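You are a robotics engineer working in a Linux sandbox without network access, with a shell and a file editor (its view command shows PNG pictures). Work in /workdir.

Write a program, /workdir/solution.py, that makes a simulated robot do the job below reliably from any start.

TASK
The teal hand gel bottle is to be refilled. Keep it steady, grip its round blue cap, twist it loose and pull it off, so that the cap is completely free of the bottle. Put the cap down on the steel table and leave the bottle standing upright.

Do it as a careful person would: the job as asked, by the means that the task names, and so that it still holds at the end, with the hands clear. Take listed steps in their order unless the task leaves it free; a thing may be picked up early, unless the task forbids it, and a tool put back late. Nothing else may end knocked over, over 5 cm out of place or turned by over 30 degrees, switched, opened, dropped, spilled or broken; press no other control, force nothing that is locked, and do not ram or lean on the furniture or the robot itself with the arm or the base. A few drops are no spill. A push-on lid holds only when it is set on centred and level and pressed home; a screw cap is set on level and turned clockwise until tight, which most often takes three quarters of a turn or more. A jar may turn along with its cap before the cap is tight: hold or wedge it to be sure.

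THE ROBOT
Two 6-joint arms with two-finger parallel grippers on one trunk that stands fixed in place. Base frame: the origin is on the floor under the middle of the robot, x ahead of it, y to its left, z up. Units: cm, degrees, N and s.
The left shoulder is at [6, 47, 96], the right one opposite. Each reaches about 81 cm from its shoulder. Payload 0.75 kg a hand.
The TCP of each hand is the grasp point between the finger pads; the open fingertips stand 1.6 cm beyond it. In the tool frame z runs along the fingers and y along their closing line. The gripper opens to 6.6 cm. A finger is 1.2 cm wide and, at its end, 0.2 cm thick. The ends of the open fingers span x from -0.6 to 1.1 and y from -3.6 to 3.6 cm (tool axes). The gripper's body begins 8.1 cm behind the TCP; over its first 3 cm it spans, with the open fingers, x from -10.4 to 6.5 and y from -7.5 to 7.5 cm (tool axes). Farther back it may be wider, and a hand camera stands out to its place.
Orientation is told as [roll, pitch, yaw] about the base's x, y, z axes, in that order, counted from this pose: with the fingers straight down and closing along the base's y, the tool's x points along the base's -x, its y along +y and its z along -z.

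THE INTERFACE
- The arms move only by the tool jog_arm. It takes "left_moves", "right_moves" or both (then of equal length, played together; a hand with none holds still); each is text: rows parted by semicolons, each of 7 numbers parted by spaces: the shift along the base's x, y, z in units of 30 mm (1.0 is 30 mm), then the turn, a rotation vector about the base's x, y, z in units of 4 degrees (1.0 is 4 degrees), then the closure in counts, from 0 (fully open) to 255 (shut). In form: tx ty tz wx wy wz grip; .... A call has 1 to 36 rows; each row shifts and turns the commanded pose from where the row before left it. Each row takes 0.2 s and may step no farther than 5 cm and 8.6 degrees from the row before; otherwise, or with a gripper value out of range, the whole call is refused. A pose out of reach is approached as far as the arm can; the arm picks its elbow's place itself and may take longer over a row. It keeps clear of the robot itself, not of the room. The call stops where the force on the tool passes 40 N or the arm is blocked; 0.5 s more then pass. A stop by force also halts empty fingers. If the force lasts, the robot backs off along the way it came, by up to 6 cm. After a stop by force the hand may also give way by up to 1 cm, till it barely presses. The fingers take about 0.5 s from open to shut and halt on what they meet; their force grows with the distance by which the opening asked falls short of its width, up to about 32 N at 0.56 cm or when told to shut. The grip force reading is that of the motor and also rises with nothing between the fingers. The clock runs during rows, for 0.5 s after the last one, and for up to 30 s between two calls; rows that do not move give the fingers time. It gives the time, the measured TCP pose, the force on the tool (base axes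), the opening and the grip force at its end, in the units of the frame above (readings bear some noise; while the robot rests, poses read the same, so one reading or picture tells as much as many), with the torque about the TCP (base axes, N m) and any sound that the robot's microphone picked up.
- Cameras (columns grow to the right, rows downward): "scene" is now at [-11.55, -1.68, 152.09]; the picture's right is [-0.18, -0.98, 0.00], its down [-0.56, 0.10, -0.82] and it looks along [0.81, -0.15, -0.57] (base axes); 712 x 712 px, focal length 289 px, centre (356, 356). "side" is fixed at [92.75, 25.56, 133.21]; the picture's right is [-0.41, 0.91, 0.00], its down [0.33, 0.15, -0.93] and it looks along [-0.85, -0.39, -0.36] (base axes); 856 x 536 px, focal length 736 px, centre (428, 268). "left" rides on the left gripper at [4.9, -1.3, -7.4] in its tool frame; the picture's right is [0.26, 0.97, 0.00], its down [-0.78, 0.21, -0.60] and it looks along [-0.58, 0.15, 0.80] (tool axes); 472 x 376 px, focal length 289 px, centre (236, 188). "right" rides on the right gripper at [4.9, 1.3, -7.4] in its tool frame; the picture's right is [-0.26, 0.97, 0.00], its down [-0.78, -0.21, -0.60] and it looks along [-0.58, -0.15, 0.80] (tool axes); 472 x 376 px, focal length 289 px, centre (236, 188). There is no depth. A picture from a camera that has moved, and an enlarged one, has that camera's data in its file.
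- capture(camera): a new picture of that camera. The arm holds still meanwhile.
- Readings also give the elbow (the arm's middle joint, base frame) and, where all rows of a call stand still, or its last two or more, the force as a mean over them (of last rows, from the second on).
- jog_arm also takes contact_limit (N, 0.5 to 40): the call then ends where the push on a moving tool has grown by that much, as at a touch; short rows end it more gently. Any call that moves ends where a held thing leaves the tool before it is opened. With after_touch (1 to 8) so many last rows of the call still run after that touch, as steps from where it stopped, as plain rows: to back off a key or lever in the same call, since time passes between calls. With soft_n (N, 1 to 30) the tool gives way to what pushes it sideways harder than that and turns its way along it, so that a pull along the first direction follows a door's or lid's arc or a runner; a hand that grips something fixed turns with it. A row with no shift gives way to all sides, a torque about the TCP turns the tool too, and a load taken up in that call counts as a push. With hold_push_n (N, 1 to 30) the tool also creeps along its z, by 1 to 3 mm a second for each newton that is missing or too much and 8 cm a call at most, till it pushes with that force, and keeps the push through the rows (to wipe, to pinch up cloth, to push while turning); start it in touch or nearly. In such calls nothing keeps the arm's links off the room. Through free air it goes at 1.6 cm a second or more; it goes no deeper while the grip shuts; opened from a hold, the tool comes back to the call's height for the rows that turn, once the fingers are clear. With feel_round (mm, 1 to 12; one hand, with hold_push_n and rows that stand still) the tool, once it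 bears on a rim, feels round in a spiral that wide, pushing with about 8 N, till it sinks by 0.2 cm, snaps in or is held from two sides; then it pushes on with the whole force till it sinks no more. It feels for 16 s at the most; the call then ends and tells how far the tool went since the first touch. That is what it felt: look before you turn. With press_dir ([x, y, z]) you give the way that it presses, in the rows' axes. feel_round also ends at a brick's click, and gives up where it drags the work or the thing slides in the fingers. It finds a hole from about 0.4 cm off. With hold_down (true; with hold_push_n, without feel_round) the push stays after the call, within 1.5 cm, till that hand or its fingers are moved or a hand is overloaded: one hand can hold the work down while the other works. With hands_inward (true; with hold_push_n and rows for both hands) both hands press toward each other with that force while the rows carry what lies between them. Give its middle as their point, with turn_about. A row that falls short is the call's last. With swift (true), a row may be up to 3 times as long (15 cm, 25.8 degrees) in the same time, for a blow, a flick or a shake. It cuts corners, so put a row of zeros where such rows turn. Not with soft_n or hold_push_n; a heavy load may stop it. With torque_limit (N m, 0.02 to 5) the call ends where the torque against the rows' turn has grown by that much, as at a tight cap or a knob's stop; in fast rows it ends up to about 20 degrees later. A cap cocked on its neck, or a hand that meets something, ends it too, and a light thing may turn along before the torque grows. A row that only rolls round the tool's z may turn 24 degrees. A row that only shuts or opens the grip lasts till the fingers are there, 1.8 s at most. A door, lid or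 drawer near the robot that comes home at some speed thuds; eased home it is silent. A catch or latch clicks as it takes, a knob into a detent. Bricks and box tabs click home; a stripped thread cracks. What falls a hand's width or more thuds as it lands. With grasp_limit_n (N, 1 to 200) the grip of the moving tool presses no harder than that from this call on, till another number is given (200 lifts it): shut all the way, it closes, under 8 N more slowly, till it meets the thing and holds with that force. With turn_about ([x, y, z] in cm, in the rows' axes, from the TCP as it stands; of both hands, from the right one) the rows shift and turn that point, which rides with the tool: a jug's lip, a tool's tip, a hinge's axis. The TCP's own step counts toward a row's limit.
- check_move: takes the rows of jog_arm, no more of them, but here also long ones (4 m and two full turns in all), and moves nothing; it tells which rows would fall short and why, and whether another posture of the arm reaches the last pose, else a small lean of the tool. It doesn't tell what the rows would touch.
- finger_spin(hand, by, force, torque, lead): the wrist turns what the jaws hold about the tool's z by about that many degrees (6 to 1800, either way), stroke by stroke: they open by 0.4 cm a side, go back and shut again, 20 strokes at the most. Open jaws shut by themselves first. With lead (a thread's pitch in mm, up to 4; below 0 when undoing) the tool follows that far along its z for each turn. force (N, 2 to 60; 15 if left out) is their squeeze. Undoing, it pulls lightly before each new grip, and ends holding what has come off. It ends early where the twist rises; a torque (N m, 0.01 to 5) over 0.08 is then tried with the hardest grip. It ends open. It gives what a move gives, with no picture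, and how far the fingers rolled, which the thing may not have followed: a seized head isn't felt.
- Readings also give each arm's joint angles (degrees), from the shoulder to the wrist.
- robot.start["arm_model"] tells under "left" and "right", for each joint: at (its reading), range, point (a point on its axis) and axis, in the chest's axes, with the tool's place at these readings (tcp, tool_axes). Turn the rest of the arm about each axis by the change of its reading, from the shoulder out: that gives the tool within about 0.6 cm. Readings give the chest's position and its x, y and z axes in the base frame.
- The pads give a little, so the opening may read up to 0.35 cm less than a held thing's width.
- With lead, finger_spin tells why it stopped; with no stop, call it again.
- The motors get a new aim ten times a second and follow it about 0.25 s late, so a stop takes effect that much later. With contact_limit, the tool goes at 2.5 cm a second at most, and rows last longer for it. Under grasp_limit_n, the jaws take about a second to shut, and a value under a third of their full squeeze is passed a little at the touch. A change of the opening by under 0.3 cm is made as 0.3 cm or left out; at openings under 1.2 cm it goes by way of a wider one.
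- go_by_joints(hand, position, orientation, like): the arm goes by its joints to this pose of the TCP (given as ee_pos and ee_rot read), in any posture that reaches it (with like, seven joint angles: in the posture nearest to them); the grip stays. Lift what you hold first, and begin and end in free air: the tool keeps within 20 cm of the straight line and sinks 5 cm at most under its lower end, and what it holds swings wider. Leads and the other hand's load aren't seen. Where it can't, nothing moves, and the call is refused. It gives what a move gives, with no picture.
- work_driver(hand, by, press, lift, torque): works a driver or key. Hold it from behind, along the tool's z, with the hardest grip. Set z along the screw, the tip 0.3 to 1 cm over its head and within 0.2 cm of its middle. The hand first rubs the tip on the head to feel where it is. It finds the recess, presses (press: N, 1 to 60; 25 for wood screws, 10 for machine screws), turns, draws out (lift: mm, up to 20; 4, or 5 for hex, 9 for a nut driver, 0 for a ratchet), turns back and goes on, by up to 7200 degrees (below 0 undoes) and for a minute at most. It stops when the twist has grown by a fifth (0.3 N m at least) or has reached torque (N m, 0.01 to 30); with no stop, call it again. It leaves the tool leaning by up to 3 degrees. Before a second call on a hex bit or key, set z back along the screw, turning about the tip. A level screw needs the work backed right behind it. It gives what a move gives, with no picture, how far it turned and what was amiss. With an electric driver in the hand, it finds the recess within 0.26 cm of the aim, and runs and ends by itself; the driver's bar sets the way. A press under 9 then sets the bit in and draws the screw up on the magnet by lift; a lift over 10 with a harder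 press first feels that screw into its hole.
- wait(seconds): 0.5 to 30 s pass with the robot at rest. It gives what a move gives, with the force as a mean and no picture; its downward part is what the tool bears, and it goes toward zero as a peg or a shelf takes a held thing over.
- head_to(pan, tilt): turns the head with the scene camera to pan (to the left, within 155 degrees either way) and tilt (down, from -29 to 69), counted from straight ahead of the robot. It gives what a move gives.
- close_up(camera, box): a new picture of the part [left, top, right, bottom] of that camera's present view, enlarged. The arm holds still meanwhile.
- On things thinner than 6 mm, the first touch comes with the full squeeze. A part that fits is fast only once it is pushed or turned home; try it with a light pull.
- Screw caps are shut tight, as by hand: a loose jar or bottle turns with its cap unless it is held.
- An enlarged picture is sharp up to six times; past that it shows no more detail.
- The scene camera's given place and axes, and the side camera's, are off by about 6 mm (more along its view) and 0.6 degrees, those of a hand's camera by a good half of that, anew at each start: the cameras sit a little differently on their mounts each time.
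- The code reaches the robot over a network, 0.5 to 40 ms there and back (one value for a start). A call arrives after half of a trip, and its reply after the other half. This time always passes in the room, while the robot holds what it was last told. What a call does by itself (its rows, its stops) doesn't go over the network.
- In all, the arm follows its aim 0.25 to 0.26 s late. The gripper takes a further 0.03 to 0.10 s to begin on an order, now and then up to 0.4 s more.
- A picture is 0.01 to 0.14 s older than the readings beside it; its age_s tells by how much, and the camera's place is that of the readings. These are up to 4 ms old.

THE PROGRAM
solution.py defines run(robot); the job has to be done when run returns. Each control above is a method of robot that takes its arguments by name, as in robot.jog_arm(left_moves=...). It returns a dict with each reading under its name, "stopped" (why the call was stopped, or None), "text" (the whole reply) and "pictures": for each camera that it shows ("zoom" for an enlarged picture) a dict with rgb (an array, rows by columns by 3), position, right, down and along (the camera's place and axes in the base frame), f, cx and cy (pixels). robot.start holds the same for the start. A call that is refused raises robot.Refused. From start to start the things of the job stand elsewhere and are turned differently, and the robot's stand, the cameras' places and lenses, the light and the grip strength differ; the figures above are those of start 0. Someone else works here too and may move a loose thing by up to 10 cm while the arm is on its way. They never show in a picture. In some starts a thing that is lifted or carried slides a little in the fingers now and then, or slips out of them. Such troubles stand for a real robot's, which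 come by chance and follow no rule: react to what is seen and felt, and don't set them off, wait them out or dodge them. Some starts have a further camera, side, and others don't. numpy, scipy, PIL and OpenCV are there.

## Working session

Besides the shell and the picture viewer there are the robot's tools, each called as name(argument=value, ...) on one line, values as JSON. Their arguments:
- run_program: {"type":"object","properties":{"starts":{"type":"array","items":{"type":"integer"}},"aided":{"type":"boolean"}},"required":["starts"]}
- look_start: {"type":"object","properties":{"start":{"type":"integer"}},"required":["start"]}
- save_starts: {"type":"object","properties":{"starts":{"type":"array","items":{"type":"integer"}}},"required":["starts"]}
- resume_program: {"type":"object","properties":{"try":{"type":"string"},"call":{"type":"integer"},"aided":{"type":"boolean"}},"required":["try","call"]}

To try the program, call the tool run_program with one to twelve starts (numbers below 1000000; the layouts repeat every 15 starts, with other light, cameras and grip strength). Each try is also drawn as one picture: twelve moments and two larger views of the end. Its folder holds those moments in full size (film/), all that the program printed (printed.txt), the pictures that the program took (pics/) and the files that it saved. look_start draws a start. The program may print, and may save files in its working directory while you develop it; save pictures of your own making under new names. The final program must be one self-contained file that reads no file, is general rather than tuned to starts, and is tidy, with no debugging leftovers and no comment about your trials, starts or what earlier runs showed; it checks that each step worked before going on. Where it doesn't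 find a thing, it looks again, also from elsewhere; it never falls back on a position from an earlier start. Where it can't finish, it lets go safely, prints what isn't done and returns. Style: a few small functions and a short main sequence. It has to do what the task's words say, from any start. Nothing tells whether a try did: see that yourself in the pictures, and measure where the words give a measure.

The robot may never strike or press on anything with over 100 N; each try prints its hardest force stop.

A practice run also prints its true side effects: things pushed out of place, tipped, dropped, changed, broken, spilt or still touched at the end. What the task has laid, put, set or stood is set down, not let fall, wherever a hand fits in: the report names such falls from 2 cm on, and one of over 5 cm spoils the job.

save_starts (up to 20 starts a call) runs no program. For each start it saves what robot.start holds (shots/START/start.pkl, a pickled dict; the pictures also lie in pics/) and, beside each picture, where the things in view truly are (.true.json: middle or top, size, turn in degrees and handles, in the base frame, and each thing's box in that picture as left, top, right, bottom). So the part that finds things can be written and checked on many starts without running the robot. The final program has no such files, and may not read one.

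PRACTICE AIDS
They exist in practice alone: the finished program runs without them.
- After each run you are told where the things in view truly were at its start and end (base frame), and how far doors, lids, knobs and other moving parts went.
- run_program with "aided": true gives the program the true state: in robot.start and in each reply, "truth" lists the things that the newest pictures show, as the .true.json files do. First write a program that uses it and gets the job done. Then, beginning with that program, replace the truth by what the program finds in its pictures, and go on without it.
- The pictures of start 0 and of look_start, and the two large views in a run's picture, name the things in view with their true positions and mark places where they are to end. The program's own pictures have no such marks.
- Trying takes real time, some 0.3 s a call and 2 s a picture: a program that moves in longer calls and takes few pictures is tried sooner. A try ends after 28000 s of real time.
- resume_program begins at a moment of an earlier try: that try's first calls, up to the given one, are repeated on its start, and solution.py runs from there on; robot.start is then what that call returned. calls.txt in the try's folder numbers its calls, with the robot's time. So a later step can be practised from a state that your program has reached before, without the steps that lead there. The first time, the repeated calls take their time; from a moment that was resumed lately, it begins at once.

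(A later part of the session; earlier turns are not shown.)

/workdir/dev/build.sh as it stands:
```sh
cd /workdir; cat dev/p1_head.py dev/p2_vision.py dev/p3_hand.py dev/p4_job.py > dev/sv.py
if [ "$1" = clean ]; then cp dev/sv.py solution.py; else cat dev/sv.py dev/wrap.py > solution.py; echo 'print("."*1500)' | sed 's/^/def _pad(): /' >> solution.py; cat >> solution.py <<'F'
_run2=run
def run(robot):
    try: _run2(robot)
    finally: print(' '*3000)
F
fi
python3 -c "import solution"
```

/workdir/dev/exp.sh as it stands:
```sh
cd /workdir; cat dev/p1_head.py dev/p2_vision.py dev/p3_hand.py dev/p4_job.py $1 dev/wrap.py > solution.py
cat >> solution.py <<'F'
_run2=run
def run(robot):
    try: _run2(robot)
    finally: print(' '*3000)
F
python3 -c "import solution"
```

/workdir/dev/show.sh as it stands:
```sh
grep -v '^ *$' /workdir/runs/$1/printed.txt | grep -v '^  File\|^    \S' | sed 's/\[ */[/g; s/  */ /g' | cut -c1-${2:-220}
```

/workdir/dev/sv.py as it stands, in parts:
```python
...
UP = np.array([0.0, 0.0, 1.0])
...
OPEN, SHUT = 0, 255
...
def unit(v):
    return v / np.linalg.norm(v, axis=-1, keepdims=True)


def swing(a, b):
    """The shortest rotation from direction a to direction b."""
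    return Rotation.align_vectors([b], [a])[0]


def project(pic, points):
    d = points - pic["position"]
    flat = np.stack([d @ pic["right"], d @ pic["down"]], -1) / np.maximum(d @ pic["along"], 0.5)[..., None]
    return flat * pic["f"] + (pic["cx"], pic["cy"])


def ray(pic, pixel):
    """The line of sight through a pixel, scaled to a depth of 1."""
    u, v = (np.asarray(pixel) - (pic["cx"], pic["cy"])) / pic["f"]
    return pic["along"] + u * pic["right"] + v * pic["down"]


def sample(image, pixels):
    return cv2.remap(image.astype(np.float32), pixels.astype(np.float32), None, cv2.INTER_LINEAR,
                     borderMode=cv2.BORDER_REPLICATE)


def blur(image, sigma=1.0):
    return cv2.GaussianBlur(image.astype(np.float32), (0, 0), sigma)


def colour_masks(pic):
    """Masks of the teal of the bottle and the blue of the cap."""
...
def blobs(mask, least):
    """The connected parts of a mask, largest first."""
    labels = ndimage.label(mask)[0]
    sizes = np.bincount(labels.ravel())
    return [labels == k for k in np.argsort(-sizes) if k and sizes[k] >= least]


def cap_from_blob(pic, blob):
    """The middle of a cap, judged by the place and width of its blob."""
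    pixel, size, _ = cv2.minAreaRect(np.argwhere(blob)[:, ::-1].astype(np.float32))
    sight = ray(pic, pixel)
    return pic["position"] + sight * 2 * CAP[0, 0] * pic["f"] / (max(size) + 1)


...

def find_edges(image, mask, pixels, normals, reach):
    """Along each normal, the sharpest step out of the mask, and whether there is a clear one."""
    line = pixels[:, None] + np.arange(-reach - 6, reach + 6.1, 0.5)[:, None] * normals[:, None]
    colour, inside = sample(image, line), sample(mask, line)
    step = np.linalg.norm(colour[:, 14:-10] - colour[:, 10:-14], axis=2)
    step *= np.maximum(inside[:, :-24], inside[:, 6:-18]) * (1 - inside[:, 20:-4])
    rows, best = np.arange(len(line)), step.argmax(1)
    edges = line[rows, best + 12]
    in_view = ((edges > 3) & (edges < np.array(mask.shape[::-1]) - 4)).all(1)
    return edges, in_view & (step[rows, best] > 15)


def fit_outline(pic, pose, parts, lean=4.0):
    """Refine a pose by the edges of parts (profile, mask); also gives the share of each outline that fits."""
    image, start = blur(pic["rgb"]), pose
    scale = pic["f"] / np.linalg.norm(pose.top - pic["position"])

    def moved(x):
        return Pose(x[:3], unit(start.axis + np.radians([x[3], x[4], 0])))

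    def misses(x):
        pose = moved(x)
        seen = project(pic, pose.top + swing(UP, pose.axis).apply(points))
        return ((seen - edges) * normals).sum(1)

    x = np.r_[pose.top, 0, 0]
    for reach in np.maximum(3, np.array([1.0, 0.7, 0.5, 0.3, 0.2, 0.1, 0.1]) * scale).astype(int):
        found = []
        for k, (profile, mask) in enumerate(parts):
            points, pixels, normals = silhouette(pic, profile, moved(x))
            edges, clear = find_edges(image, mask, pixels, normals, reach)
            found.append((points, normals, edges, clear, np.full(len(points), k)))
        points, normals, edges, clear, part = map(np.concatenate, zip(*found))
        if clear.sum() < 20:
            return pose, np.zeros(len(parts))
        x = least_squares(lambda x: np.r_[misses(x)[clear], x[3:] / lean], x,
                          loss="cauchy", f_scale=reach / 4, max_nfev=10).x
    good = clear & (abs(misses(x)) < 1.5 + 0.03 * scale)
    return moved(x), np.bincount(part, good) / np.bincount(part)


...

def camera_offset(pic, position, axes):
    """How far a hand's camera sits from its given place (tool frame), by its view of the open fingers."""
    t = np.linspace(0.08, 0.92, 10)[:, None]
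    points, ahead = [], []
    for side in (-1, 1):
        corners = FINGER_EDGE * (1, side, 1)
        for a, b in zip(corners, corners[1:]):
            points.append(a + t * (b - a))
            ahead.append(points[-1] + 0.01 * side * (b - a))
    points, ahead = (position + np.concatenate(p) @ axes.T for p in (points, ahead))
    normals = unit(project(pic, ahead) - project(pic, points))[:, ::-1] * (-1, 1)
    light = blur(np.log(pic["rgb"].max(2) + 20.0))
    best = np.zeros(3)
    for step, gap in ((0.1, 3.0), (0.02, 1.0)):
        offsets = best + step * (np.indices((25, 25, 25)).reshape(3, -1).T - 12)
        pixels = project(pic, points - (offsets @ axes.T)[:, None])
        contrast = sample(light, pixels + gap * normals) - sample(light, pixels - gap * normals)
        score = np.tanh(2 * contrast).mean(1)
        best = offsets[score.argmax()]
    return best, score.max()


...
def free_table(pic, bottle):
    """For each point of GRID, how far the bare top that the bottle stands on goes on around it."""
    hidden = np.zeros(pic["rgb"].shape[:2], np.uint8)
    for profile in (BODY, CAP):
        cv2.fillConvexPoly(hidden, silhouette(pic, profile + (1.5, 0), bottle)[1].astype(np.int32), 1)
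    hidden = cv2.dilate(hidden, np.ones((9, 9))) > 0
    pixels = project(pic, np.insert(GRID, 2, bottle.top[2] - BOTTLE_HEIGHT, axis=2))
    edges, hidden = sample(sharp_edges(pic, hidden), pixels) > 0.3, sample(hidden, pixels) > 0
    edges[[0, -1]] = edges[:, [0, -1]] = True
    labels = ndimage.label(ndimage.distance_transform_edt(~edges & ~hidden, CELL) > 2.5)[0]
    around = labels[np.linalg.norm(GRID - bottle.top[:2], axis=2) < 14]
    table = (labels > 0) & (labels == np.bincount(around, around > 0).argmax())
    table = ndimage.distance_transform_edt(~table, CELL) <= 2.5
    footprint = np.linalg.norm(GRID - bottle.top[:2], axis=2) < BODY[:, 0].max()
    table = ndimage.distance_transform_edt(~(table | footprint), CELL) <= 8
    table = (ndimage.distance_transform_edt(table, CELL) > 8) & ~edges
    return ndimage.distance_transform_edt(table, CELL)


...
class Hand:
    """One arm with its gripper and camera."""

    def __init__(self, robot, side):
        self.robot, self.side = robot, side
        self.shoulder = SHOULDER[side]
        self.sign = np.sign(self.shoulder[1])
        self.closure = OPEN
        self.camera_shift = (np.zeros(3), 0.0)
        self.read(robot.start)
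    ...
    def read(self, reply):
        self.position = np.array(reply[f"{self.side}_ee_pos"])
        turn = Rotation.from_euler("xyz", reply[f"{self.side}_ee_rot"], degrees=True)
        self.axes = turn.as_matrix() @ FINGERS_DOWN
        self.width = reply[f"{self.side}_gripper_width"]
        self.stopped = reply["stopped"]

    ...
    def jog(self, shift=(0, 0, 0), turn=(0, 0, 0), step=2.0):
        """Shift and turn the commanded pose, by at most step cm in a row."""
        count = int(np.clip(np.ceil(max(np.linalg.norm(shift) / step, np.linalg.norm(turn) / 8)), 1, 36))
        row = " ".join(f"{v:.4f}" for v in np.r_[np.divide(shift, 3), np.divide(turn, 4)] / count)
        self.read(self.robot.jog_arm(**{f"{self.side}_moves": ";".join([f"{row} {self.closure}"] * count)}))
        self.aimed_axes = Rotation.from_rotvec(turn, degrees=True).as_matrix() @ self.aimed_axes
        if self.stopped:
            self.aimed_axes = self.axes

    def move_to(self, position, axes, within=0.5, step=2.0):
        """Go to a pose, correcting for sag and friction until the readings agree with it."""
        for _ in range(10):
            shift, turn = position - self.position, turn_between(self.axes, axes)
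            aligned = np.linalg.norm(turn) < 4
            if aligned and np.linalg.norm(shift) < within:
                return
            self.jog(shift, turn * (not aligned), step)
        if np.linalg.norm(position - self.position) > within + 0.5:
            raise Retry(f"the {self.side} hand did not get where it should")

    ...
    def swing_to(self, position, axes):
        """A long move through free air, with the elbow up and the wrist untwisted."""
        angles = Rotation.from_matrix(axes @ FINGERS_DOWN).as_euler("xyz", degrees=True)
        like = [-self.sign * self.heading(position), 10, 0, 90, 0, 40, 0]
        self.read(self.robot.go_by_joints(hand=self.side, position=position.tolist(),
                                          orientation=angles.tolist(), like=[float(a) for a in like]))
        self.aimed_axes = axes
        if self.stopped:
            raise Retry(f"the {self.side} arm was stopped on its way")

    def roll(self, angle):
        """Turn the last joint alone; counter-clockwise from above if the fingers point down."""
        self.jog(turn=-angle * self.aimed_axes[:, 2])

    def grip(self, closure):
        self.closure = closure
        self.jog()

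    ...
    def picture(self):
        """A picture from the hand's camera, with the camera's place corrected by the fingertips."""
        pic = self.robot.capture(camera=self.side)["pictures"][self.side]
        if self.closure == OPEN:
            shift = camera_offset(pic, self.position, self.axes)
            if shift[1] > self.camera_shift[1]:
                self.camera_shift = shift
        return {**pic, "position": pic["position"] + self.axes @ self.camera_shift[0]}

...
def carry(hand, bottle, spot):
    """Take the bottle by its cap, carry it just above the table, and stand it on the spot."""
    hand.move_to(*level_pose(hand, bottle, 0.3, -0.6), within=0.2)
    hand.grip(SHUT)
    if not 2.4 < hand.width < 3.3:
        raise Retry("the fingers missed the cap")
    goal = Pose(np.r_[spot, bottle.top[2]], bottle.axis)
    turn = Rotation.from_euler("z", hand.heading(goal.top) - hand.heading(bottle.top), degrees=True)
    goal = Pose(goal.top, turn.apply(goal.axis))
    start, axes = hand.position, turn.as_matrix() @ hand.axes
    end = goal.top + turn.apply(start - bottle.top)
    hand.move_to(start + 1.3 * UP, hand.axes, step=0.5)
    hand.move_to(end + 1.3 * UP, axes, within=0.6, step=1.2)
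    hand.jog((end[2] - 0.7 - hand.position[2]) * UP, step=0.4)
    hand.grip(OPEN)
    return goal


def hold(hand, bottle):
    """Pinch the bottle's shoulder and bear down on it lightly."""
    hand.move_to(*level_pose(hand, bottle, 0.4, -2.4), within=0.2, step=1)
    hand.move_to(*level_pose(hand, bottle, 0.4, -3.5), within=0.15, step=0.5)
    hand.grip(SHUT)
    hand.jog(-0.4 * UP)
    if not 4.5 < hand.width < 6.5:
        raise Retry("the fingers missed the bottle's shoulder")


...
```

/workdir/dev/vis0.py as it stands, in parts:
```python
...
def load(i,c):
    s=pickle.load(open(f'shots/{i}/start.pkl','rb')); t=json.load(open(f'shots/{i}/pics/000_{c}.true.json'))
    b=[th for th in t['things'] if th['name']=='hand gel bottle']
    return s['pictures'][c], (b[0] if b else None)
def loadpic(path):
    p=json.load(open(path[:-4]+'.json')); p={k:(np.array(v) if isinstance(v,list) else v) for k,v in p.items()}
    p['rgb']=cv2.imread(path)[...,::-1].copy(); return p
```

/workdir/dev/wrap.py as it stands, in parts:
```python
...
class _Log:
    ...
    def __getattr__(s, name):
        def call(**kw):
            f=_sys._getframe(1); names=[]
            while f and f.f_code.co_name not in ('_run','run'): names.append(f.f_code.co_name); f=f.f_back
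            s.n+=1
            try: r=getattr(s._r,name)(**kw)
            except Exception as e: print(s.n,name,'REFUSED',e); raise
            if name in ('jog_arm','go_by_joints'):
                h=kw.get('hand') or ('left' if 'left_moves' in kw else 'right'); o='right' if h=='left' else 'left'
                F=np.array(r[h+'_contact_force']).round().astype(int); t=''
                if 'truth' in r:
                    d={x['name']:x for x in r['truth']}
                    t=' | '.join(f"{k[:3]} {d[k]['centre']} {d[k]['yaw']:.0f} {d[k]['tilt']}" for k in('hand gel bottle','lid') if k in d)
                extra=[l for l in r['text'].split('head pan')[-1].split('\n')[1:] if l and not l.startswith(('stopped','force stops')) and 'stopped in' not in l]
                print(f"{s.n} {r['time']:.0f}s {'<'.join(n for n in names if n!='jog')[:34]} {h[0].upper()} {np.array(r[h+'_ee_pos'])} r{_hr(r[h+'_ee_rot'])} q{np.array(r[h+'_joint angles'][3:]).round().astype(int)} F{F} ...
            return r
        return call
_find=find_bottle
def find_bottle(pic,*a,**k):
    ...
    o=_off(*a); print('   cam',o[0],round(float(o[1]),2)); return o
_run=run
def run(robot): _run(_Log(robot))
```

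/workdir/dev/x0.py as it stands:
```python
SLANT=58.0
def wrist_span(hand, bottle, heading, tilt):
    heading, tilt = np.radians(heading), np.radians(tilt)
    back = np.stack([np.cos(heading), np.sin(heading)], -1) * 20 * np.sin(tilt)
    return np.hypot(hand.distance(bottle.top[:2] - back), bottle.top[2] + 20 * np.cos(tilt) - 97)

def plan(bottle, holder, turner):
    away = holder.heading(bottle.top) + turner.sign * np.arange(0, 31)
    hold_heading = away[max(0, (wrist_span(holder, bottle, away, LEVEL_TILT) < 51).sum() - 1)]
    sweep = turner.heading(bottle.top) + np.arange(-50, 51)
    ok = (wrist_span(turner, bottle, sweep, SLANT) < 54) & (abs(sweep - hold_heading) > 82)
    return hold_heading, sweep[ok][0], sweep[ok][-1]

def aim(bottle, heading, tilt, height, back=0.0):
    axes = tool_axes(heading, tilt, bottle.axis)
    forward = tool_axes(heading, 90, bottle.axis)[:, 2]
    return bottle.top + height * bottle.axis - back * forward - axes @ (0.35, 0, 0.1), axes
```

```bash
cd /workdir && python3 - <<'E'
s=open('/workdir/dev/wrap.py').read()
s=s.replace("o:z{r[o+'_ee_pos'][2]:.2f} w{r[o+'_gripper_width']:.2f}","o{r[o+'_ee_pos'][2]:.2f} w{r[o+'_gripper_width']:.2f} F{r[o+'_contact_force'][2]:.0f}")
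s=s.replace("""f"{k[:3]} {d[k]['centre']} {d[k]['yaw']:.0f} {d[k]['tilt']}" for k in('hand gel bottle','lid') if k in d""","""(f"{d[k]['centre']} {d[k]['yaw']:.0f} {d[k]['tilt']}" if k!='lid' or d[k]['centre'][2]<100.9 or d[k]['centre'][2]>102 else f"{d[k]['centre'][2]} {d[k]['yaw']:.0f}") for k in('hand gel bottle','lid') if k in d""")
s=s.replace("and 'stopped in' not in l]","and 'stopped in' not in l and 'so far' not in l]")
open('/workdir/dev/wrap.py','w').write(s)
E
cat dev/x0.py - > dev/x5.py <<'E'
def run(robot):
    t=Hand(robot,'right'); h=Hand(robot,'left'); t.closure=h.closure=SHUT
    still=lambda n:";".join(["0 0 0 0 0 0 255"]*n)
    t.jog()
    for f in (3,6):
        r=robot.jog_arm(right_moves=still(15),hold_push_n=f,press_dir=[0,0,1]); print(r['text'][-300:].split('head pan')[-1])
        t.jog()
    h.jog(4*UP,step=0.5)
    r=robot.jog_arm(left_moves=still(20),hold_push_n=15,press_dir=[0,0,-1],hold_down=True); print(r['text'][-300:].split('head pan')[-1])
    t.jog()
    r=robot.jog_arm(right_moves=still(15),hold_push_n=8,press_dir=[0,0,1])
    t.jog()
    r=robot.jog_arm(right_moves=";".join(["0 0 0 0 0 -1.5 255"]*7),hold_push_n=3,press_dir=[0,0,1])
    r=robot.jog_arm(right_moves=";".join(["0 0 0 0 0 1.5 255"]*7),hold_push_n=3,press_dir=[0,0,1])
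    t.grip(OPEN)
    h.grip(OPEN)
    h.jog()
E
bash dev/exp.sh dev/x5.py
```

```text
(no output)
```

resume_program(try="012_start0", call=34, aided=true)

```text
start 0: the program ran to its end; ended at 65 s after 15 calls; force stops 0; side effects: teal bottle is still touched; picture: runs/013_start0/film.png
truly, at the start (base frame, cm): hand gel bottle middle [50.4, -4.3, 95.8], turned -51.0 degrees; lid middle [50.4, -4.3, 101.1], turned -51.0 degrees; water bottle cap middle [43.8, 45.5, 90.7], turned -45.0 degrees
truly, at the end (base frame, cm): hand gel bottle middle [49.9, -4.6, 95.8], turned -48.0 degrees; lid middle [49.9, -4.6, 101.2], turned 32.0 degrees; purple mug middle [65.1, -28.1, 94.6], turned -107.0 degrees; oven mitt middle [49.7, 4.2, 56.8], turned -33.0 degrees
```

```bash
cd /workdir && bash dev/show.sh 013_start0 300
```

```text
1 38s R [50.79 -4.73 102.41] r[94 60 -2] q[64 61 63 -87] F[-13 -2 2] w2.67 o98.06 w6.33 F22 [50.4, -4.6, 95.8] -50 1 | 101.3 30
2 42s R [50.6 -4.83 102.48] r[94 58 0] q[61 58 65 -83] F[-21 -7 -12] w2.66 o98.09 w6.33 F21 [50.2, -4.7, 95.8] -50 1 | 101.3 31
, tilt: [0.0, 45.9]
3 42s R [50.6 -4.83 102.48] r[94 58 0] q[61 58 65 -83] F[-19 -7 -11] w2.66 o98.09 w6.33 F22 [50.2, -4.7, 95.8] -50 1 | 101.3 31
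4 46s R [50.59 -4.87 102.5 ] r[94 57 0] q[60 57 66 -82] F[-23 -8 -15] w2.66 o98.09 w6.33 F23 [50.2, -4.8, 95.9] -50 1 | 101.3 31
, tilt: [0.0, 45.9]
5 47s R [50.59 -4.87 102.5 ] r[94 57 0] q[60 57 66 -82] F[-21 -8 -14] w2.66 o98.09 w6.33 F21 [50.2, -4.8, 95.9] -50 1 | 101.3 31
6 49s L [48.87 -5.48 98.12] r[-73 90 1] q[80 -48 -44 38] F[10 -12 4] w6.33 o102.53 w2.66 F-12 [50.1, -4.7, 95.9] -50 2 | 101.3 30
7 54s L [48.88 -5.39 98.1 ] r[-73 92 1] q[81 -45 -46 35] F[-3 -1 20] w6.33 o102.53 w2.66 F-10 [50.1, -4.7, 95.9] -50 2 | 101.3 30
, tilt: [0.0, 45.9]
8 54s R [50.53 -4.85 102.53] r[94 57 1] q[59 57 66 -81] F[-12 -4 -10] w2.66 o98.10 w6.33 F20 [50.1, -4.7, 95.9] -50 2 | 101.3 30
9 58s R [50.51 -4.86 102.55] r[95 57 1] q[59 56 67 -80] F[-23 -8 -16] w2.66 o98.11 w6.33 F20 [50.1, -4.8, 95.9] -50 2 | 101.3 31
10 58s R [50.51 -4.87 102.55] r[94 57 1] q[59 56 67 -80] F[-22 -9 -16] w2.66 o98.11 w6.31 F19 [50.1, -4.8, 95.9] -50 2 | 101.3 31
11 60s R [50.88 -4.7 102.18] r[52 54 1] q[83 26 24 -30] F[19 15 -7] w2.66 o98.06 w6.31 F21 [50.3, -4.5, 95.8] -50 0 | 101.2 -12
12 62s R [50.41 -4.95 102.59] r[94 56 1] q[59 55 67 -79] F[-29 -13 -19] w2.66 o98.15 w6.31 F21 [49.9, -4.9, 95.9] -50 3 | 101.3 30
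13 63s grip R [50.75 -4.92 103.81] r[94 58 1] q[57 56 68 -79] F[-11 -5 -7] w6.55 o98.12 w6.31 F20 [49.9, -4.9, 95.9] -50 2 | 101.3 30
14 65s grip L [48.83 -5.41 97.12] r[-73 91 1] q[81 -45 -46 35] F[1 -4 18] w6.60 o103.88 w6.55 F-6 [49.9, -4.6, 95.8] -48 0 | 101.2 32
15 65s L [48.83 -5.41 97.12] r[-73 91 1] q[81 -45 -46 35] F[0 -4 18] w6.60 o103.91 w6.55 F-6 [49.9, -4.6, 95.8] -48 0 | 101.2 32
```

```bash
cd /workdir && mkdir -p dev/old && cp dev/p[1-4]*.py dev/old/ && cat > dev/p1_head.py <<'E'
"""Unscrew the blue cap of the teal gel bottle and put it down on the table.

The bottle is wider than the jaws, so the farther hand comes in level, pinches the bottle's conical
shoulder and bears down on it. The nearer hand takes the cap at a slant and swings round the
bottle's axis, stroke by stroke, until a light pull lifts the cap off. Each hand measures the cap
with its own camera, so the errors of its readings cancel. Units: cm, degrees and N.
"""
from collections import namedtuple

import cv2
import numpy as np
from scipy import ndimage
from scipy.optimize import least_squares
from scipy.spatial.transform import Rotation

UP = np.array([0.0, 0.0, 1.0])
SHOULDER = {"left": np.array([6.0, 47.0, 96.0]), "right": np.array([6.0, -47.0, 96.0])}
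FINGERS_DOWN = np.diag([-1.0, 1.0, -1.0])
OPEN, SHUT = 0, 255
HAND_LENGTH = 20.0                # from the wrist to the TCP
PAD = np.array([0.35, 0.0, 0.1])  # the middle of the pads, in the tool frame
EASY_SPAN = 54.0                  # from shoulder to wrist; a straighter arm trips the force stop
HANDS_APART = 82.0                # the least angle between the two hands, seen from above
TABLE_TILT = 45.0                 # the flattest hand whose camera stays off the table

# Outlines as (radius, height) rings. The bottle and the cap are both placed by the middle of the cap's top.
BODY = np.array([(3.4, -11.9), (3.55, -11.4), (3.55, -5.9), (3.39, -5.22), (1.4, -1.81)])
CAP = np.array([(1.5, -1.5), (1.5, -0.12), (1.46, 0.0)])
BOTTLE_HEIGHT, CAP_HEIGHT = 11.9, 1.6
# Outline of an open fingertip as its hand's camera sees it, in the tool frame.
FINGER_EDGE = np.array([(1.3, 4.76, -1.02), (0.92, 3.26, 1.48), (-0.2, 3.34, 1.6), (-0.65, 3.34, -0.9)])

CELL = 0.5
GRID = np.stack(np.meshgrid(np.arange(0, 90, CELL), np.arange(-70, 70, CELL), indexing="ij"), -1)

Scene = namedtuple("Scene", "bottle cap capped room")


class Retry(Exception):
    """A step did not work as planned."""


E
python3 - <<'E'
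s=open('/workdir/dev/old/p2_vision.py').read()
a=s.index("def swing"); b=s.index("def project"); s=s[:a]+s[b:]
a=s.index("def cap_from_blob"); b=s.index("def find_edges")
s=s[:a]+'''def blob_box(blob):
    """The middle pixel of a blob, and its width and length."""
    pixel, size, _ = cv2.minAreaRect(np.argwhere(blob)[:, ::-1].astype(np.float32))
    return pixel, min(size) + 1, max(size) + 1


def silhouette(pic, profile, top):
    """Points on the outline of an upright round part (from its top), their pixels and outward normals."""
    angle = np.linspace(0, 2 * np.pi, 60, endpoint=False)
    rings = np.concatenate([np.c_[r * np.cos(angle), r * np.sin(angle), z + 0 * angle] for r, z in profile])
    hull = cv2.convexHull(project(pic, top + rings).astype(np.float32), returnPoints=False)[:, 0]
    hull = np.r_[hull, hull[0]]
    run = np.r_[0, np.linalg.norm(np.diff(rings[hull], axis=0), axis=1).cumsum()]
    points = np.stack([np.interp(np.arange(0, run[-1], 0.15), run, c) for c in rings[hull].T], 1)
    pixels = project(pic, top + points)
    tangent = unit(np.roll(pixels, -1, 0) - np.roll(pixels, 1, 0))
    return points, pixels, np.c_[tangent[:, 1], -tangent[:, 0]]


'''+s[b:]
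a=s.index("def fit_outline"); b=s.index("def camera_offset")
s=s[:a]+'''def fit_outline(pic, mask, profile, top):
    """Refine the place of a round part by its edges; also gives the share of its outline that fits."""
    image = blur(pic["rgb"])
    scale = pic["f"] / np.linalg.norm(top - pic["position"])

    def misses(top):
        return ((project(pic, top + points) - edges) * normals).sum(1)

    for reach in np.maximum(3, profile[0, 0] * scale * np.array([0.5, 0.35, 0.25, 0.15, 0.1, 0.05, 0.05])):
        points, pixels, normals = silhouette(pic, profile, top)
        edges, clear = find_edges(image, mask, pixels, normals, int(reach))
        if clear.sum() < 15:
            return top, 0.0
        top = least_squares(lambda x: misses(x)[clear], top, loss="cauchy", f_scale=reach / 4, max_nfev=10).x
    return top, np.mean(clear & (abs(misses(top)) < 1.0 + 0.03 * scale))


def find_bottle(pic):
    """The place of the bottle, if the picture shows it standing upright."""
    teal = colour_masks(pic)[0]
    for blob in blobs(teal, 200)[:5]:
        pixel, width, _ = blob_box(blob)
        middle = pic["position"] + ray(pic, pixel) * 2 * BODY[:, 0].max() * pic["f"] / width
        top, share = fit_outline(pic, teal, BODY, middle + 0.58 * BOTTLE_HEIGHT * UP)
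        if share > 0.45 and min(np.linalg.norm(top - shoulder) for shoulder in SHOULDER.values()) < 85:
            return top
    return None


def find_cap(pic, expected, within):
    """The place of the cap in a close view, if it is near where it was expected."""
    blue = colour_masks(pic)[1]
    for blob in blobs(blue, 150)[:4]:
        pixel, _, length = blob_box(blob)
        middle = pic["position"] + ray(pic, pixel) * 2 * CAP[0, 0] * pic["f"] / length
        top, share = fit_outline(pic, blue, CAP, middle + CAP_HEIGHT / 2 * UP)
        if share > 0.4 and np.linalg.norm(top - expected) < within:
            return top
    return None


def find_loose_cap(pic, bottle):
    """The place of a cap that lies on the table near the bottle, or None."""
    for blob in blobs(colour_masks(pic)[1], 20):
        pixel, _, length = blob_box(blob)
        sight = ray(pic, pixel)
        depth = (bottle[2] - BOTTLE_HEIGHT + CAP_HEIGHT / 2 - pic["position"][2]) / sight[2]
        middle = pic["position"] + depth * sight
        if 2.2 < length * depth / pic["f"] < 4.4 and np.linalg.norm(middle - bottle) < 45:
            return middle + CAP_HEIGHT / 2 * UP
    return None


'''+s[b:]
s=s.replace("bottle.top[2]","bottle[2]").replace("bottle.top[:2]","bottle[:2]")
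s=s.replace("return ndimage.distance_transform_edt(table, CELL)\n","return ndimage.distance_transform_edt(table, CELL) * ~hidden\n")
open('/workdir/dev/p2_vision.py','w').write(s.rstrip()+"\n\n\n")
E
cat > dev/p3_hand.py <<'E'
# ---------------------------------------------------------------- moving

def level(heading):
    """The horizontal direction of a heading."""
    heading = np.radians(heading)
    return np.stack([np.cos(heading), np.sin(heading), 0 * heading], -1)


def aim(point, heading, tilt, back=0.0, up=0.0):
    """The pose with the pads at a point, or back and up from it; tilt raises the fingers from straight down."""
    axes = Rotation.from_euler("yz", [-tilt, heading], degrees=True).as_matrix() @ FINGERS_DOWN
    return point - back * level(heading) + up * UP - axes @ PAD, axes


class Hand:
    """One arm with its gripper and camera."""

    def __init__(self, robot, side):
        self.robot, self.side = robot, side
        self.shoulder = SHOULDER[side]
        self.sign = np.sign(self.shoulder[1])
        self.closure = OPEN
        self.has_cap = False
        self.camera_shift = np.zeros(3), 0.0
        self.read(robot.start)

    def read(self, reply):
        self.position = np.array(reply[f"{self.side}_ee_pos"])
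        turn = Rotation.from_euler("xyz", reply[f"{self.side}_ee_rot"], degrees=True)
        self.axes = turn.as_matrix() @ FINGERS_DOWN
        self.width = reply[f"{self.side}_gripper_width"]
        if self.has_cap and self.width < 1:
            self.has_cap = False
            raise Retry("the cap slipped out of the fingers")

    def heading(self, point):
        """The heading from the shoulder to a point."""
        return np.degrees(np.arctan2(point[..., 1] - self.shoulder[1], point[..., 0] - self.shoulder[0]))

    def facing(self):
        return np.degrees(np.arctan2(-self.axes[0, 1], self.axes[1, 1]))

    def distance(self, point):
        return np.linalg.norm(point[..., :2] - self.shoulder[:2], axis=-1)

    def span(self, point, heading, tilt):
        """How far the wrist would be from the shoulder."""
        fingers = np.sin(np.radians(tilt)) * level(heading) - np.cos(np.radians(tilt)) * UP
        return np.linalg.norm(point - HAND_LENGTH * fingers - self.shoulder, axis=-1)

    def play(self, row, count, **options):
        row = " ".join(f"{v:.4f}" for v in row) + f" {self.closure}"
        self.read(self.robot.jog_arm(**{f"{self.side}_moves": ";".join([row] * count)}, **options))

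    def jog(self, shift=(0, 0, 0), turn=(0, 0, 0), step=2.0):
        """Shift and turn the commanded pose, by at most step cm in a row."""
        count = int(np.clip(np.ceil(max(np.linalg.norm(shift) / step, np.linalg.norm(turn) / 6)), 1, 36))
        self.play(np.r_[np.divide(shift, 3), np.divide(turn, 4)] / count, count)

    def move_to(self, position, axes, within=0.5, step=2.0):
        """Go to a pose, correcting for sag and friction until the readings agree with it."""
        for _ in range(10):
            shift, turn = position - self.position, Rotation.from_matrix(axes @ self.axes.T).as_rotvec(degrees=True)
            aligned = np.linalg.norm(turn) < 4
            if aligned and np.linalg.norm(shift) < within:
                return
            self.jog(shift, turn * (not aligned), step)
        if np.linalg.norm(position - self.position) > within + 0.5:
            raise Retry(f"the {self.side} hand did not get where it should")

    def swing_to(self, position, axes):
        """A long move through free air, with the elbow up and the wrist untwisted."""
        angles = Rotation.from_matrix(axes @ FINGERS_DOWN).as_euler("xyz", degrees=True)
        like = [float(-self.sign * self.heading(position)), 10, 0, 90, 0, 40, 0]
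        self.read(self.robot.go_by_joints(hand=self.side, position=position.tolist(),
                                          orientation=angles.tolist(), like=like))
        if np.linalg.norm(position - self.position) > 5:
            raise Retry(f"the {self.side} arm was stopped on its way")

    def press(self, way, force, seconds, **options):
        """Creep up (way 1) or down (-1) until the hand bears with that force; gives how far it went.

        The soft arm bends along a slant, so the push follows that slant to keep the force upright."""
        start = self.position[2]
        direction = way * unit(UP + 0.1 * level(self.heading(self.position)))
        self.play(np.zeros(6), int(5 * seconds), hold_push_n=force, press_dir=direction.tolist(), **options)
        return way * (self.position[2] - start)

    def grip(self, closure):
        self.closure, self.has_cap = closure, False
        self.jog()

    def sight(self, expected, within):
        """Measure the cap anew in this hand's readings; the fingertips show where the camera truly sits."""
        for _ in range(2):
            pic = self.robot.capture(camera=self.side)["pictures"][self.side]
            self.camera_shift = max(self.camera_shift, camera_offset(pic, self.position, self.axes), key=lambda s: s[1])
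            cap = find_cap({**pic, "position": pic["position"] + self.axes @ self.camera_shift[0]}, expected, within)
            if cap is not None:
                return cap
        raise Retry("the cap is not where it was seen")

    def withdraw(self):
        """Let go, draw the hand clear of the table and park it."""
        if self.closure != OPEN:
            self.grip(OPEN)
        if self.position[2] < 108:
            self.move_to(self.position + 3 * UP, self.axes, within=1.2, step=0.7)
            self.jog(10 * unit(0.1 * UP - self.axes[:, 2]))
            self.jog(max(0, 112 - self.position[2]) * UP)
        parking = aim(self.shoulder, 0, 0, back=-21, up=20)
        if np.linalg.norm(parking[0] - self.position) > 3:
            self.swing_to(*parking)


E
cat > dev/p4_job.py <<'E'
# ---------------------------------------------------------------- looking and planning

def views(robot, hands):
    """Pictures of the table with their cameras' names: from the head, then from each raised hand."""
    for pan, tilt in ((0, 46), (30, 42), (-30, 42), (0, 30)):
        robot.head_to(pan=pan, tilt=tilt)
        yield "scene", robot.capture(camera="scene")["pictures"]["scene"]
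    for hand in hands:
        hand.swing_to(*aim(hand.shoulder, -42 * hand.sign, 12, back=-25, up=28))
        yield hand.side, robot.capture(camera=hand.side)["pictures"][hand.side]


def close_up(robot, camera, pic, point, radius):
    """An enlarged picture of what lies around a point."""
    half = radius * pic["f"] / np.linalg.norm(point - pic["position"])
    box = (project(pic, point) + [[-half], [half]]).clip(0, np.array(pic["rgb"].shape[1::-1]))
    return robot.close_up(camera=camera, box=box.astype(int).ravel().tolist())["pictures"]["zoom"]


def survey(robot, hands):
    """Clear the view, then find the standing bottle, its cap and the free room on the table."""
    for hand in hands:
        hand.withdraw()
    trouble = "the bottle is not seen standing upright"
    for camera, pic in views(robot, hands):
        bottle = find_bottle(pic)
        if bottle is not None:
            zoom = close_up(robot, camera, pic, bottle - BOTTLE_HEIGHT / 2 * UP, 13)
            bottle = find_bottle(zoom)
        if bottle is not None:
            capped = sample(colour_masks(zoom)[1], project(zoom, bottle + CAP * (0, 1) @ [[0, 0, 0], UP])[None]).mean() > 0.5
            cap = bottle if capped else find_loose_cap(pic, bottle)
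            if cap is not None:
                return Scene(bottle, cap, capped, free_table(pic, bottle))
            trouble = "the cap is seen neither on the bottle nor on the table"
    raise Retry(trouble)


def beyond(value, limit):
    return np.maximum(value - limit, 0)


def clearance(point, heading, bottle):
    """How far a slanted hand at a point stays from the bottle."""
    return np.min([np.linalg.norm((point - back * level(heading) - bottle)[..., :2], axis=-1) - width
                   for back, width in ((0, 7.2), (7, 11), (16, 9))], axis=0)


def cap_spot(hand, scene):
    """A place for the cap: near the bottle but clear of it, in easy reach, and well inside the bare top."""
    spots = np.insert(GRID, 2, scene.bottle[2] - BOTTLE_HEIGHT + CAP_HEIGHT, axis=2)
    headings = hand.heading(spots)
    cost = (np.linalg.norm(GRID - scene.bottle[:2], axis=2) + beyond(12, scene.room) ** 2 / 2
            + 20 * beyond(4, clearance(spots, headings, scene.bottle))
            + 20 * beyond(hand.span(spots + 14 * UP, headings, TABLE_TILT), EASY_SPAN))
    return spots[np.unravel_index(cost.argmin(), cost.shape)]


def sweep(turner, cap, tilt, holder):
    """The first and last heading of a stroke: as far as the arm reaches and the holding hand allows."""
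    headings = turner.heading(cap) + np.arange(-50, 51)
    spans = turner.span(cap, headings, tilt)
    free = (spans < max(EASY_SPAN, spans.min() + 2)) & (abs(headings - holder.facing()) > HANDS_APART)
    if free.sum() < 20:
        raise Retry("there is no room to twist the cap")
    return headings[free][[0, -1]]


# ---------------------------------------------------------------- the steps

def hold_bottle(hand, cap):
    """Reach in level, turned away from the other arm, then pinch the bottle's shoulder and bear down on it."""
    tilt = np.interp(hand.distance(cap), [68, 77], [82, 87])
    headings = hand.heading(cap) - hand.sign * np.arange(31)
    heading = headings[abs(hand.span(cap, headings, tilt) - 51).argmin()]
    hand.swing_to(*aim(cap, heading, tilt, back=18, up=7))
    for back, up, within, doubt in ((16, -1, 1.5, 5), (6, -1, 0.8, 3), (0, -1.3, 0.6, 2)):
        hand.move_to(*aim(cap, heading, tilt, back, up), within)
        cap = hand.sight(cap, doubt)
    hand.move_to(*aim(cap, heading, tilt, up=-2.3), within=0.4, step=0.7)
    hand.press(-1, 8, seconds=4)
    hand.closure = SHUT
    hand.press(-1, 16, seconds=4, hold_down=True)
    if not 5 < hand.width < 6.55:
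        raise Retry("the fingers missed the bottle's shoulder")


def reach_for(hand, cap, heading, tilt):
    """Bring the open hand near the cap, and measure the cap from there."""
    hand.swing_to(*aim(cap, heading, tilt, back=10, up=max(9, 111 - cap[2])))
    hand.move_to(*aim(cap, heading, tilt, back=7, up=3), within=1.2)
    return hand.sight(cap, 5)


def grip_cap(hand, cap, heading, tilt):
    """Come down on the cap and shut the fingers; gives the cap's place."""
    hand.move_to(*aim(cap, heading, tilt, up=1.3), within=0.7)
    cap = hand.sight(cap, 2.5)
    hand.move_to(*aim(cap, heading, tilt, up=-0.35), within=0.3, step=0.7)
    hand.grip(SHUT)
    if not 1.2 < hand.width < 3.3:
        raise Retry("the fingers missed the cap")
    return cap


def twist_off(turner, holder, cap):
    """Turn the cap counter-clockwise, with a light pull after each stroke, until it comes away."""
    tilt = np.interp(turner.distance(cap), [50, 69], [37, 62])
    cap = reach_for(turner, cap, turner.heading(cap) - 10 * turner.sign, tilt)
    first, last = sweep(turner, cap, tilt, holder)
    for turned in np.arange(0, 1100, last - first):
        cap = grip_cap(turner, cap, first, tilt)
        turner.jog(turn=(last - first) * UP)
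        if turner.press(1, np.interp(turned, [300, 700], [5, 14]), seconds=2.4) > 1.2 and turner.width > 2:
            turner.has_cap = True
            return
        turner.grip(OPEN)
    raise Retry("the cap does not come loose")


def set_down(hand, spot, heading):
    """Lower the cap until the table bears it, and let go."""
    hand.move_to(*aim(spot, heading, TABLE_TILT, up=2.5), within=1.0, step=1.5)
    hand.press(-1, 4, seconds=4)
    if hand.position[2] > spot[2] + 2:
        raise Retry("the cap did not reach the table")
    hand.grip(OPEN)


def run(robot):
    hands = [Hand(robot, side) for side in SHOULDER]
    scene = survey(robot, hands)
    turner, holder = sorted(hands, key=lambda hand: hand.distance(scene.bottle))
    hold_bottle(holder, scene.bottle)
    twist_off(turner, holder, scene.bottle)
    holder.withdraw()
    spot = cap_spot(turner, scene)
    print("SPOT", spot)
    heading = turner.heading(spot)
    turner.move_to(*aim(np.r_[spot[:2], scene.bottle[2] + 4], heading, TABLE_TILT), within=2)
    set_down(turner, spot, heading)
    print(survey(robot, hands)[:3])
E
python3 - <<'E'
s=open('/workdir/dev/wrap.py').read()
a=s.index("_find=find_bottle"); b=s.index("_run=run")
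s=s[:a]+'''_fo=fit_outline
def fit_outline(pic,mask,profile,top):
    t,sh=_fo(pic,mask,profile,top); print('   fit','cap' if len(profile)==3 else 'body',t,round(float(sh),2)); return t,sh
_sw=sweep
def sweep(t,c,tilt,h):
    r=_sw(t,c,tilt,h); print('   SWEEP',t.side,'d',t.distance(c).round(),'tilt',round(tilt),r-t.heading(c),'holder',h.facing().round()); return r
'''+s[b:]
s=s.replace("if n!='jog'","if n not in('jog','play')")
open('/workdir/dev/wrap.py','w').write(s)
E
bash dev/build.sh && cat > dev/t5.py <<'E'
import sys,glob,json; sys.path.insert(0,'dev')
import sv; from sv import *; from vis0 import loadpic
np.set_printoptions(precision=2,suppress=True)
fo=sv.fit_outline; log=[]
def f2(*a):
    r=fo(*a); log.append(round(float(r[1]),2)); return r
sv.fit_outline=f2
for d in sorted(glob.glob(sys.argv[1])):
    k=int(d.split('start')[-1])%15
    t=[x for x in json.load(open(f'shots/{k}/pics/000_scene.true.json'))['things'] if x['name']=='hand gel bottle']
    T=np.r_[t[0]['centre'][:2],101.9] if t else 0
    for f in sorted(glob.glob(d+'/pics/*_scene.png')+glob.glob(d+'/pics/*_zoom.png')):
        if '000_' in f: continue
        p=loadpic(f); log.clear(); b=find_bottle(p)
        print(f[5:], None if b is None else b-T, log, None if b is None else find_loose_cap(p,b))
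E
python3 dev/t5.py 'runs/007_start*'
```

```text
007_start0/pics/003_scene.png [ 0.28 -1.08  0.39] [0.87] [64.2  -6.51 91.99]
007_start0/pics/006_scene.png [ 0.16 -1.07  0.5 ] [0.88] [64.05 -6.49 92.1 ]
007_start0/pics/007_zoom.png [-0.53 -1.17  0.79] [0.58] [62.73 -6.52 92.39]
007_start10/pics/003_scene.png [ 1.39 -0.03 -0.39] [0.86] [ 62.95 -21.81  91.21]
007_start10/pics/006_scene.png [ 1.38 -0.03 -0.36] [0.88] [ 62.92 -21.8   91.24]
007_start10/pics/007_zoom.png [-0.2   0.27  0.67] [0.72] [ 60.59 -21.32  92.27]
007_start12/pics/003_scene.png [ 1.1   0.52 -0.43] [0.91] [ 70.86 -14.7   91.17]
007_start12/pics/006_scene.png [ 1.19  0.5  -0.49] [0.92] [ 70.95 -14.71  91.11]
007_start12/pics/007_zoom.png [0.13 0.54 0.07] [0.63] [ 69.18 -14.62  91.67]
007_start13/pics/003_scene.png [ 0.55 -0.73 -0.22] [0.83] [ 61.77 -21.26  91.38]
007_start13/pics/006_scene.png [ 0.47 -0.7  -0.16] [0.86] [ 61.69 -21.24  91.44]
007_start13/pics/007_zoom.png [-0.22 -0.59  0.21] [0.64] [ 60.51 -21.09  91.81]
007_start2/pics/003_scene.png [ 1.16 -0.39 -0.59] [0.92] [53.82  6.1  91.01]
007_start2/pics/006_scene.png [ 1.07 -0.42 -0.48] [0.91] [53.69  6.09 91.12]
007_start2/pics/007_zoom.png None [0.33] None
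007_start25/pics/003_scene.png [ 1.14  0.27 -0.78] [0.86] [ 62.02 -21.46  90.82]
007_start25/pics/006_scene.png [ 1.13  0.27 -0.77] [0.86] [ 62.01 -21.46  90.83]
007_start25/pics/007_zoom.png [ 0.54  0.33 -0.47] [0.63] [ 61.01 -21.21  91.13]
007_start27/pics/003_scene.png [ 0.62 -0.66  0.36] [0.87] [ 70.18 -16.07  91.96]
007_start27/pics/006_scene.png [ 0.51 -0.64  0.44] [0.87] [ 70.07 -16.05  92.04]
007_start27/pics/007_zoom.png [-0.44 -0.59  0.92] [0.66] [ 68.6  -15.91  92.52]
007_start28/pics/003_scene.png [ 2.78 -0.47 -0.36] [0.9] [ 64.67 -21.14  91.24]
007_start28/pics/006_scene.png [ 2.77 -0.48 -0.37] [0.91] [ 64.66 -21.13  91.23]
007_start28/pics/007_zoom.png [ 1.14 -0.16  0.79] [0.64] [ 62.24 -20.6   92.39]
007_start4/pics/003_scene.png [-0.61 -1.01  0.29] [0.83] [41.08  2.86 91.89]
007_start4/pics/006_scene.png [-0.58 -1.02  0.26] [0.84] [41.11  2.86 91.86]
007_start4/pics/007_zoom.png [-0.59 -1.11  0.01] [0.73] [40.66  2.73 91.61]
007_start5/pics/003_scene.png [ 1.26  0.27 -0.76] [0.92] [67.04  3.03 90.84]
007_start5/pics/006_scene.png [ 1.23  0.27 -0.73] [0.93] [67.    3.02 90.87]
007_start5/pics/007_zoom.png [-0.22  0.15  0.19] [0.69] [64.85  2.9  91.79]
007_start7/pics/003_scene.png [ 0.78 -0.77 -0.34] [0.91] [59.01 13.05 91.26]
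007_start7/pics/006_scene.png [ 0.86 -0.76 -0.44] [0.91] [59.12 13.06 91.16]
007_start7/pics/007_zoom.png [-0.03 -1.02  0.19] [0.76] [57.91 12.61 91.79]
007_start9/pics/003_scene.png [ 0.24 -1.16 -0.18] [0.91] [59.91  3.95 91.42]
007_start9/pics/006_scene.png [ 0.17 -1.17 -0.12] [0.91] [59.84  3.94 91.48]
007_start9/pics/007_zoom.png [-0.87 -1.31  0.66] [0.68] [58.16  3.81 92.26]
```

```bash
cd /workdir && cat > /tmp/v.py <<'E'
import sys; sys.path.insert(0,'dev')
from sv import *; from vis0 import loadpic
out=[]
for k in (2,0,4):
    z=loadpic(f'runs/007_start{k}/pics/007_zoom.png'); p=loadpic(f'runs/007_start{k}/pics/006_scene.png')
    b=find_bottle(p); teal,blue=colour_masks(z); t,sh=fit_outline(z,teal,BODY,b); print(b,t,sh,z['rgb'].shape)
    im=z['rgb'][...,::-1].copy()
    for q in silhouette(z,BODY,t)[1]: cv2.circle(im,tuple(int(v) for v in q),1,(0,0,255),-1)
    m=np.dstack([blue,teal,0*teal]).astype(np.uint8)*255
    out.append(cv2.resize(np.vstack([im,m]),(380,760)))
cv2.imwrite('/tmp/a.png',np.hstack(out))
E
python3 /tmp/v.py
```

```text
[ 42.27   5.08 101.42] [ 41.97   4.9  101.41] 0.3333333333333333 (712, 712, 3)
[ 50.56  -5.37 102.4 ] [ 49.86  -5.47 102.7 ] 0.5797665369649806 (712, 712, 3)
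[ 31.72   2.28 102.16] [ 31.71   2.19 101.91] 0.7300380228136882 (712, 712, 3)
```

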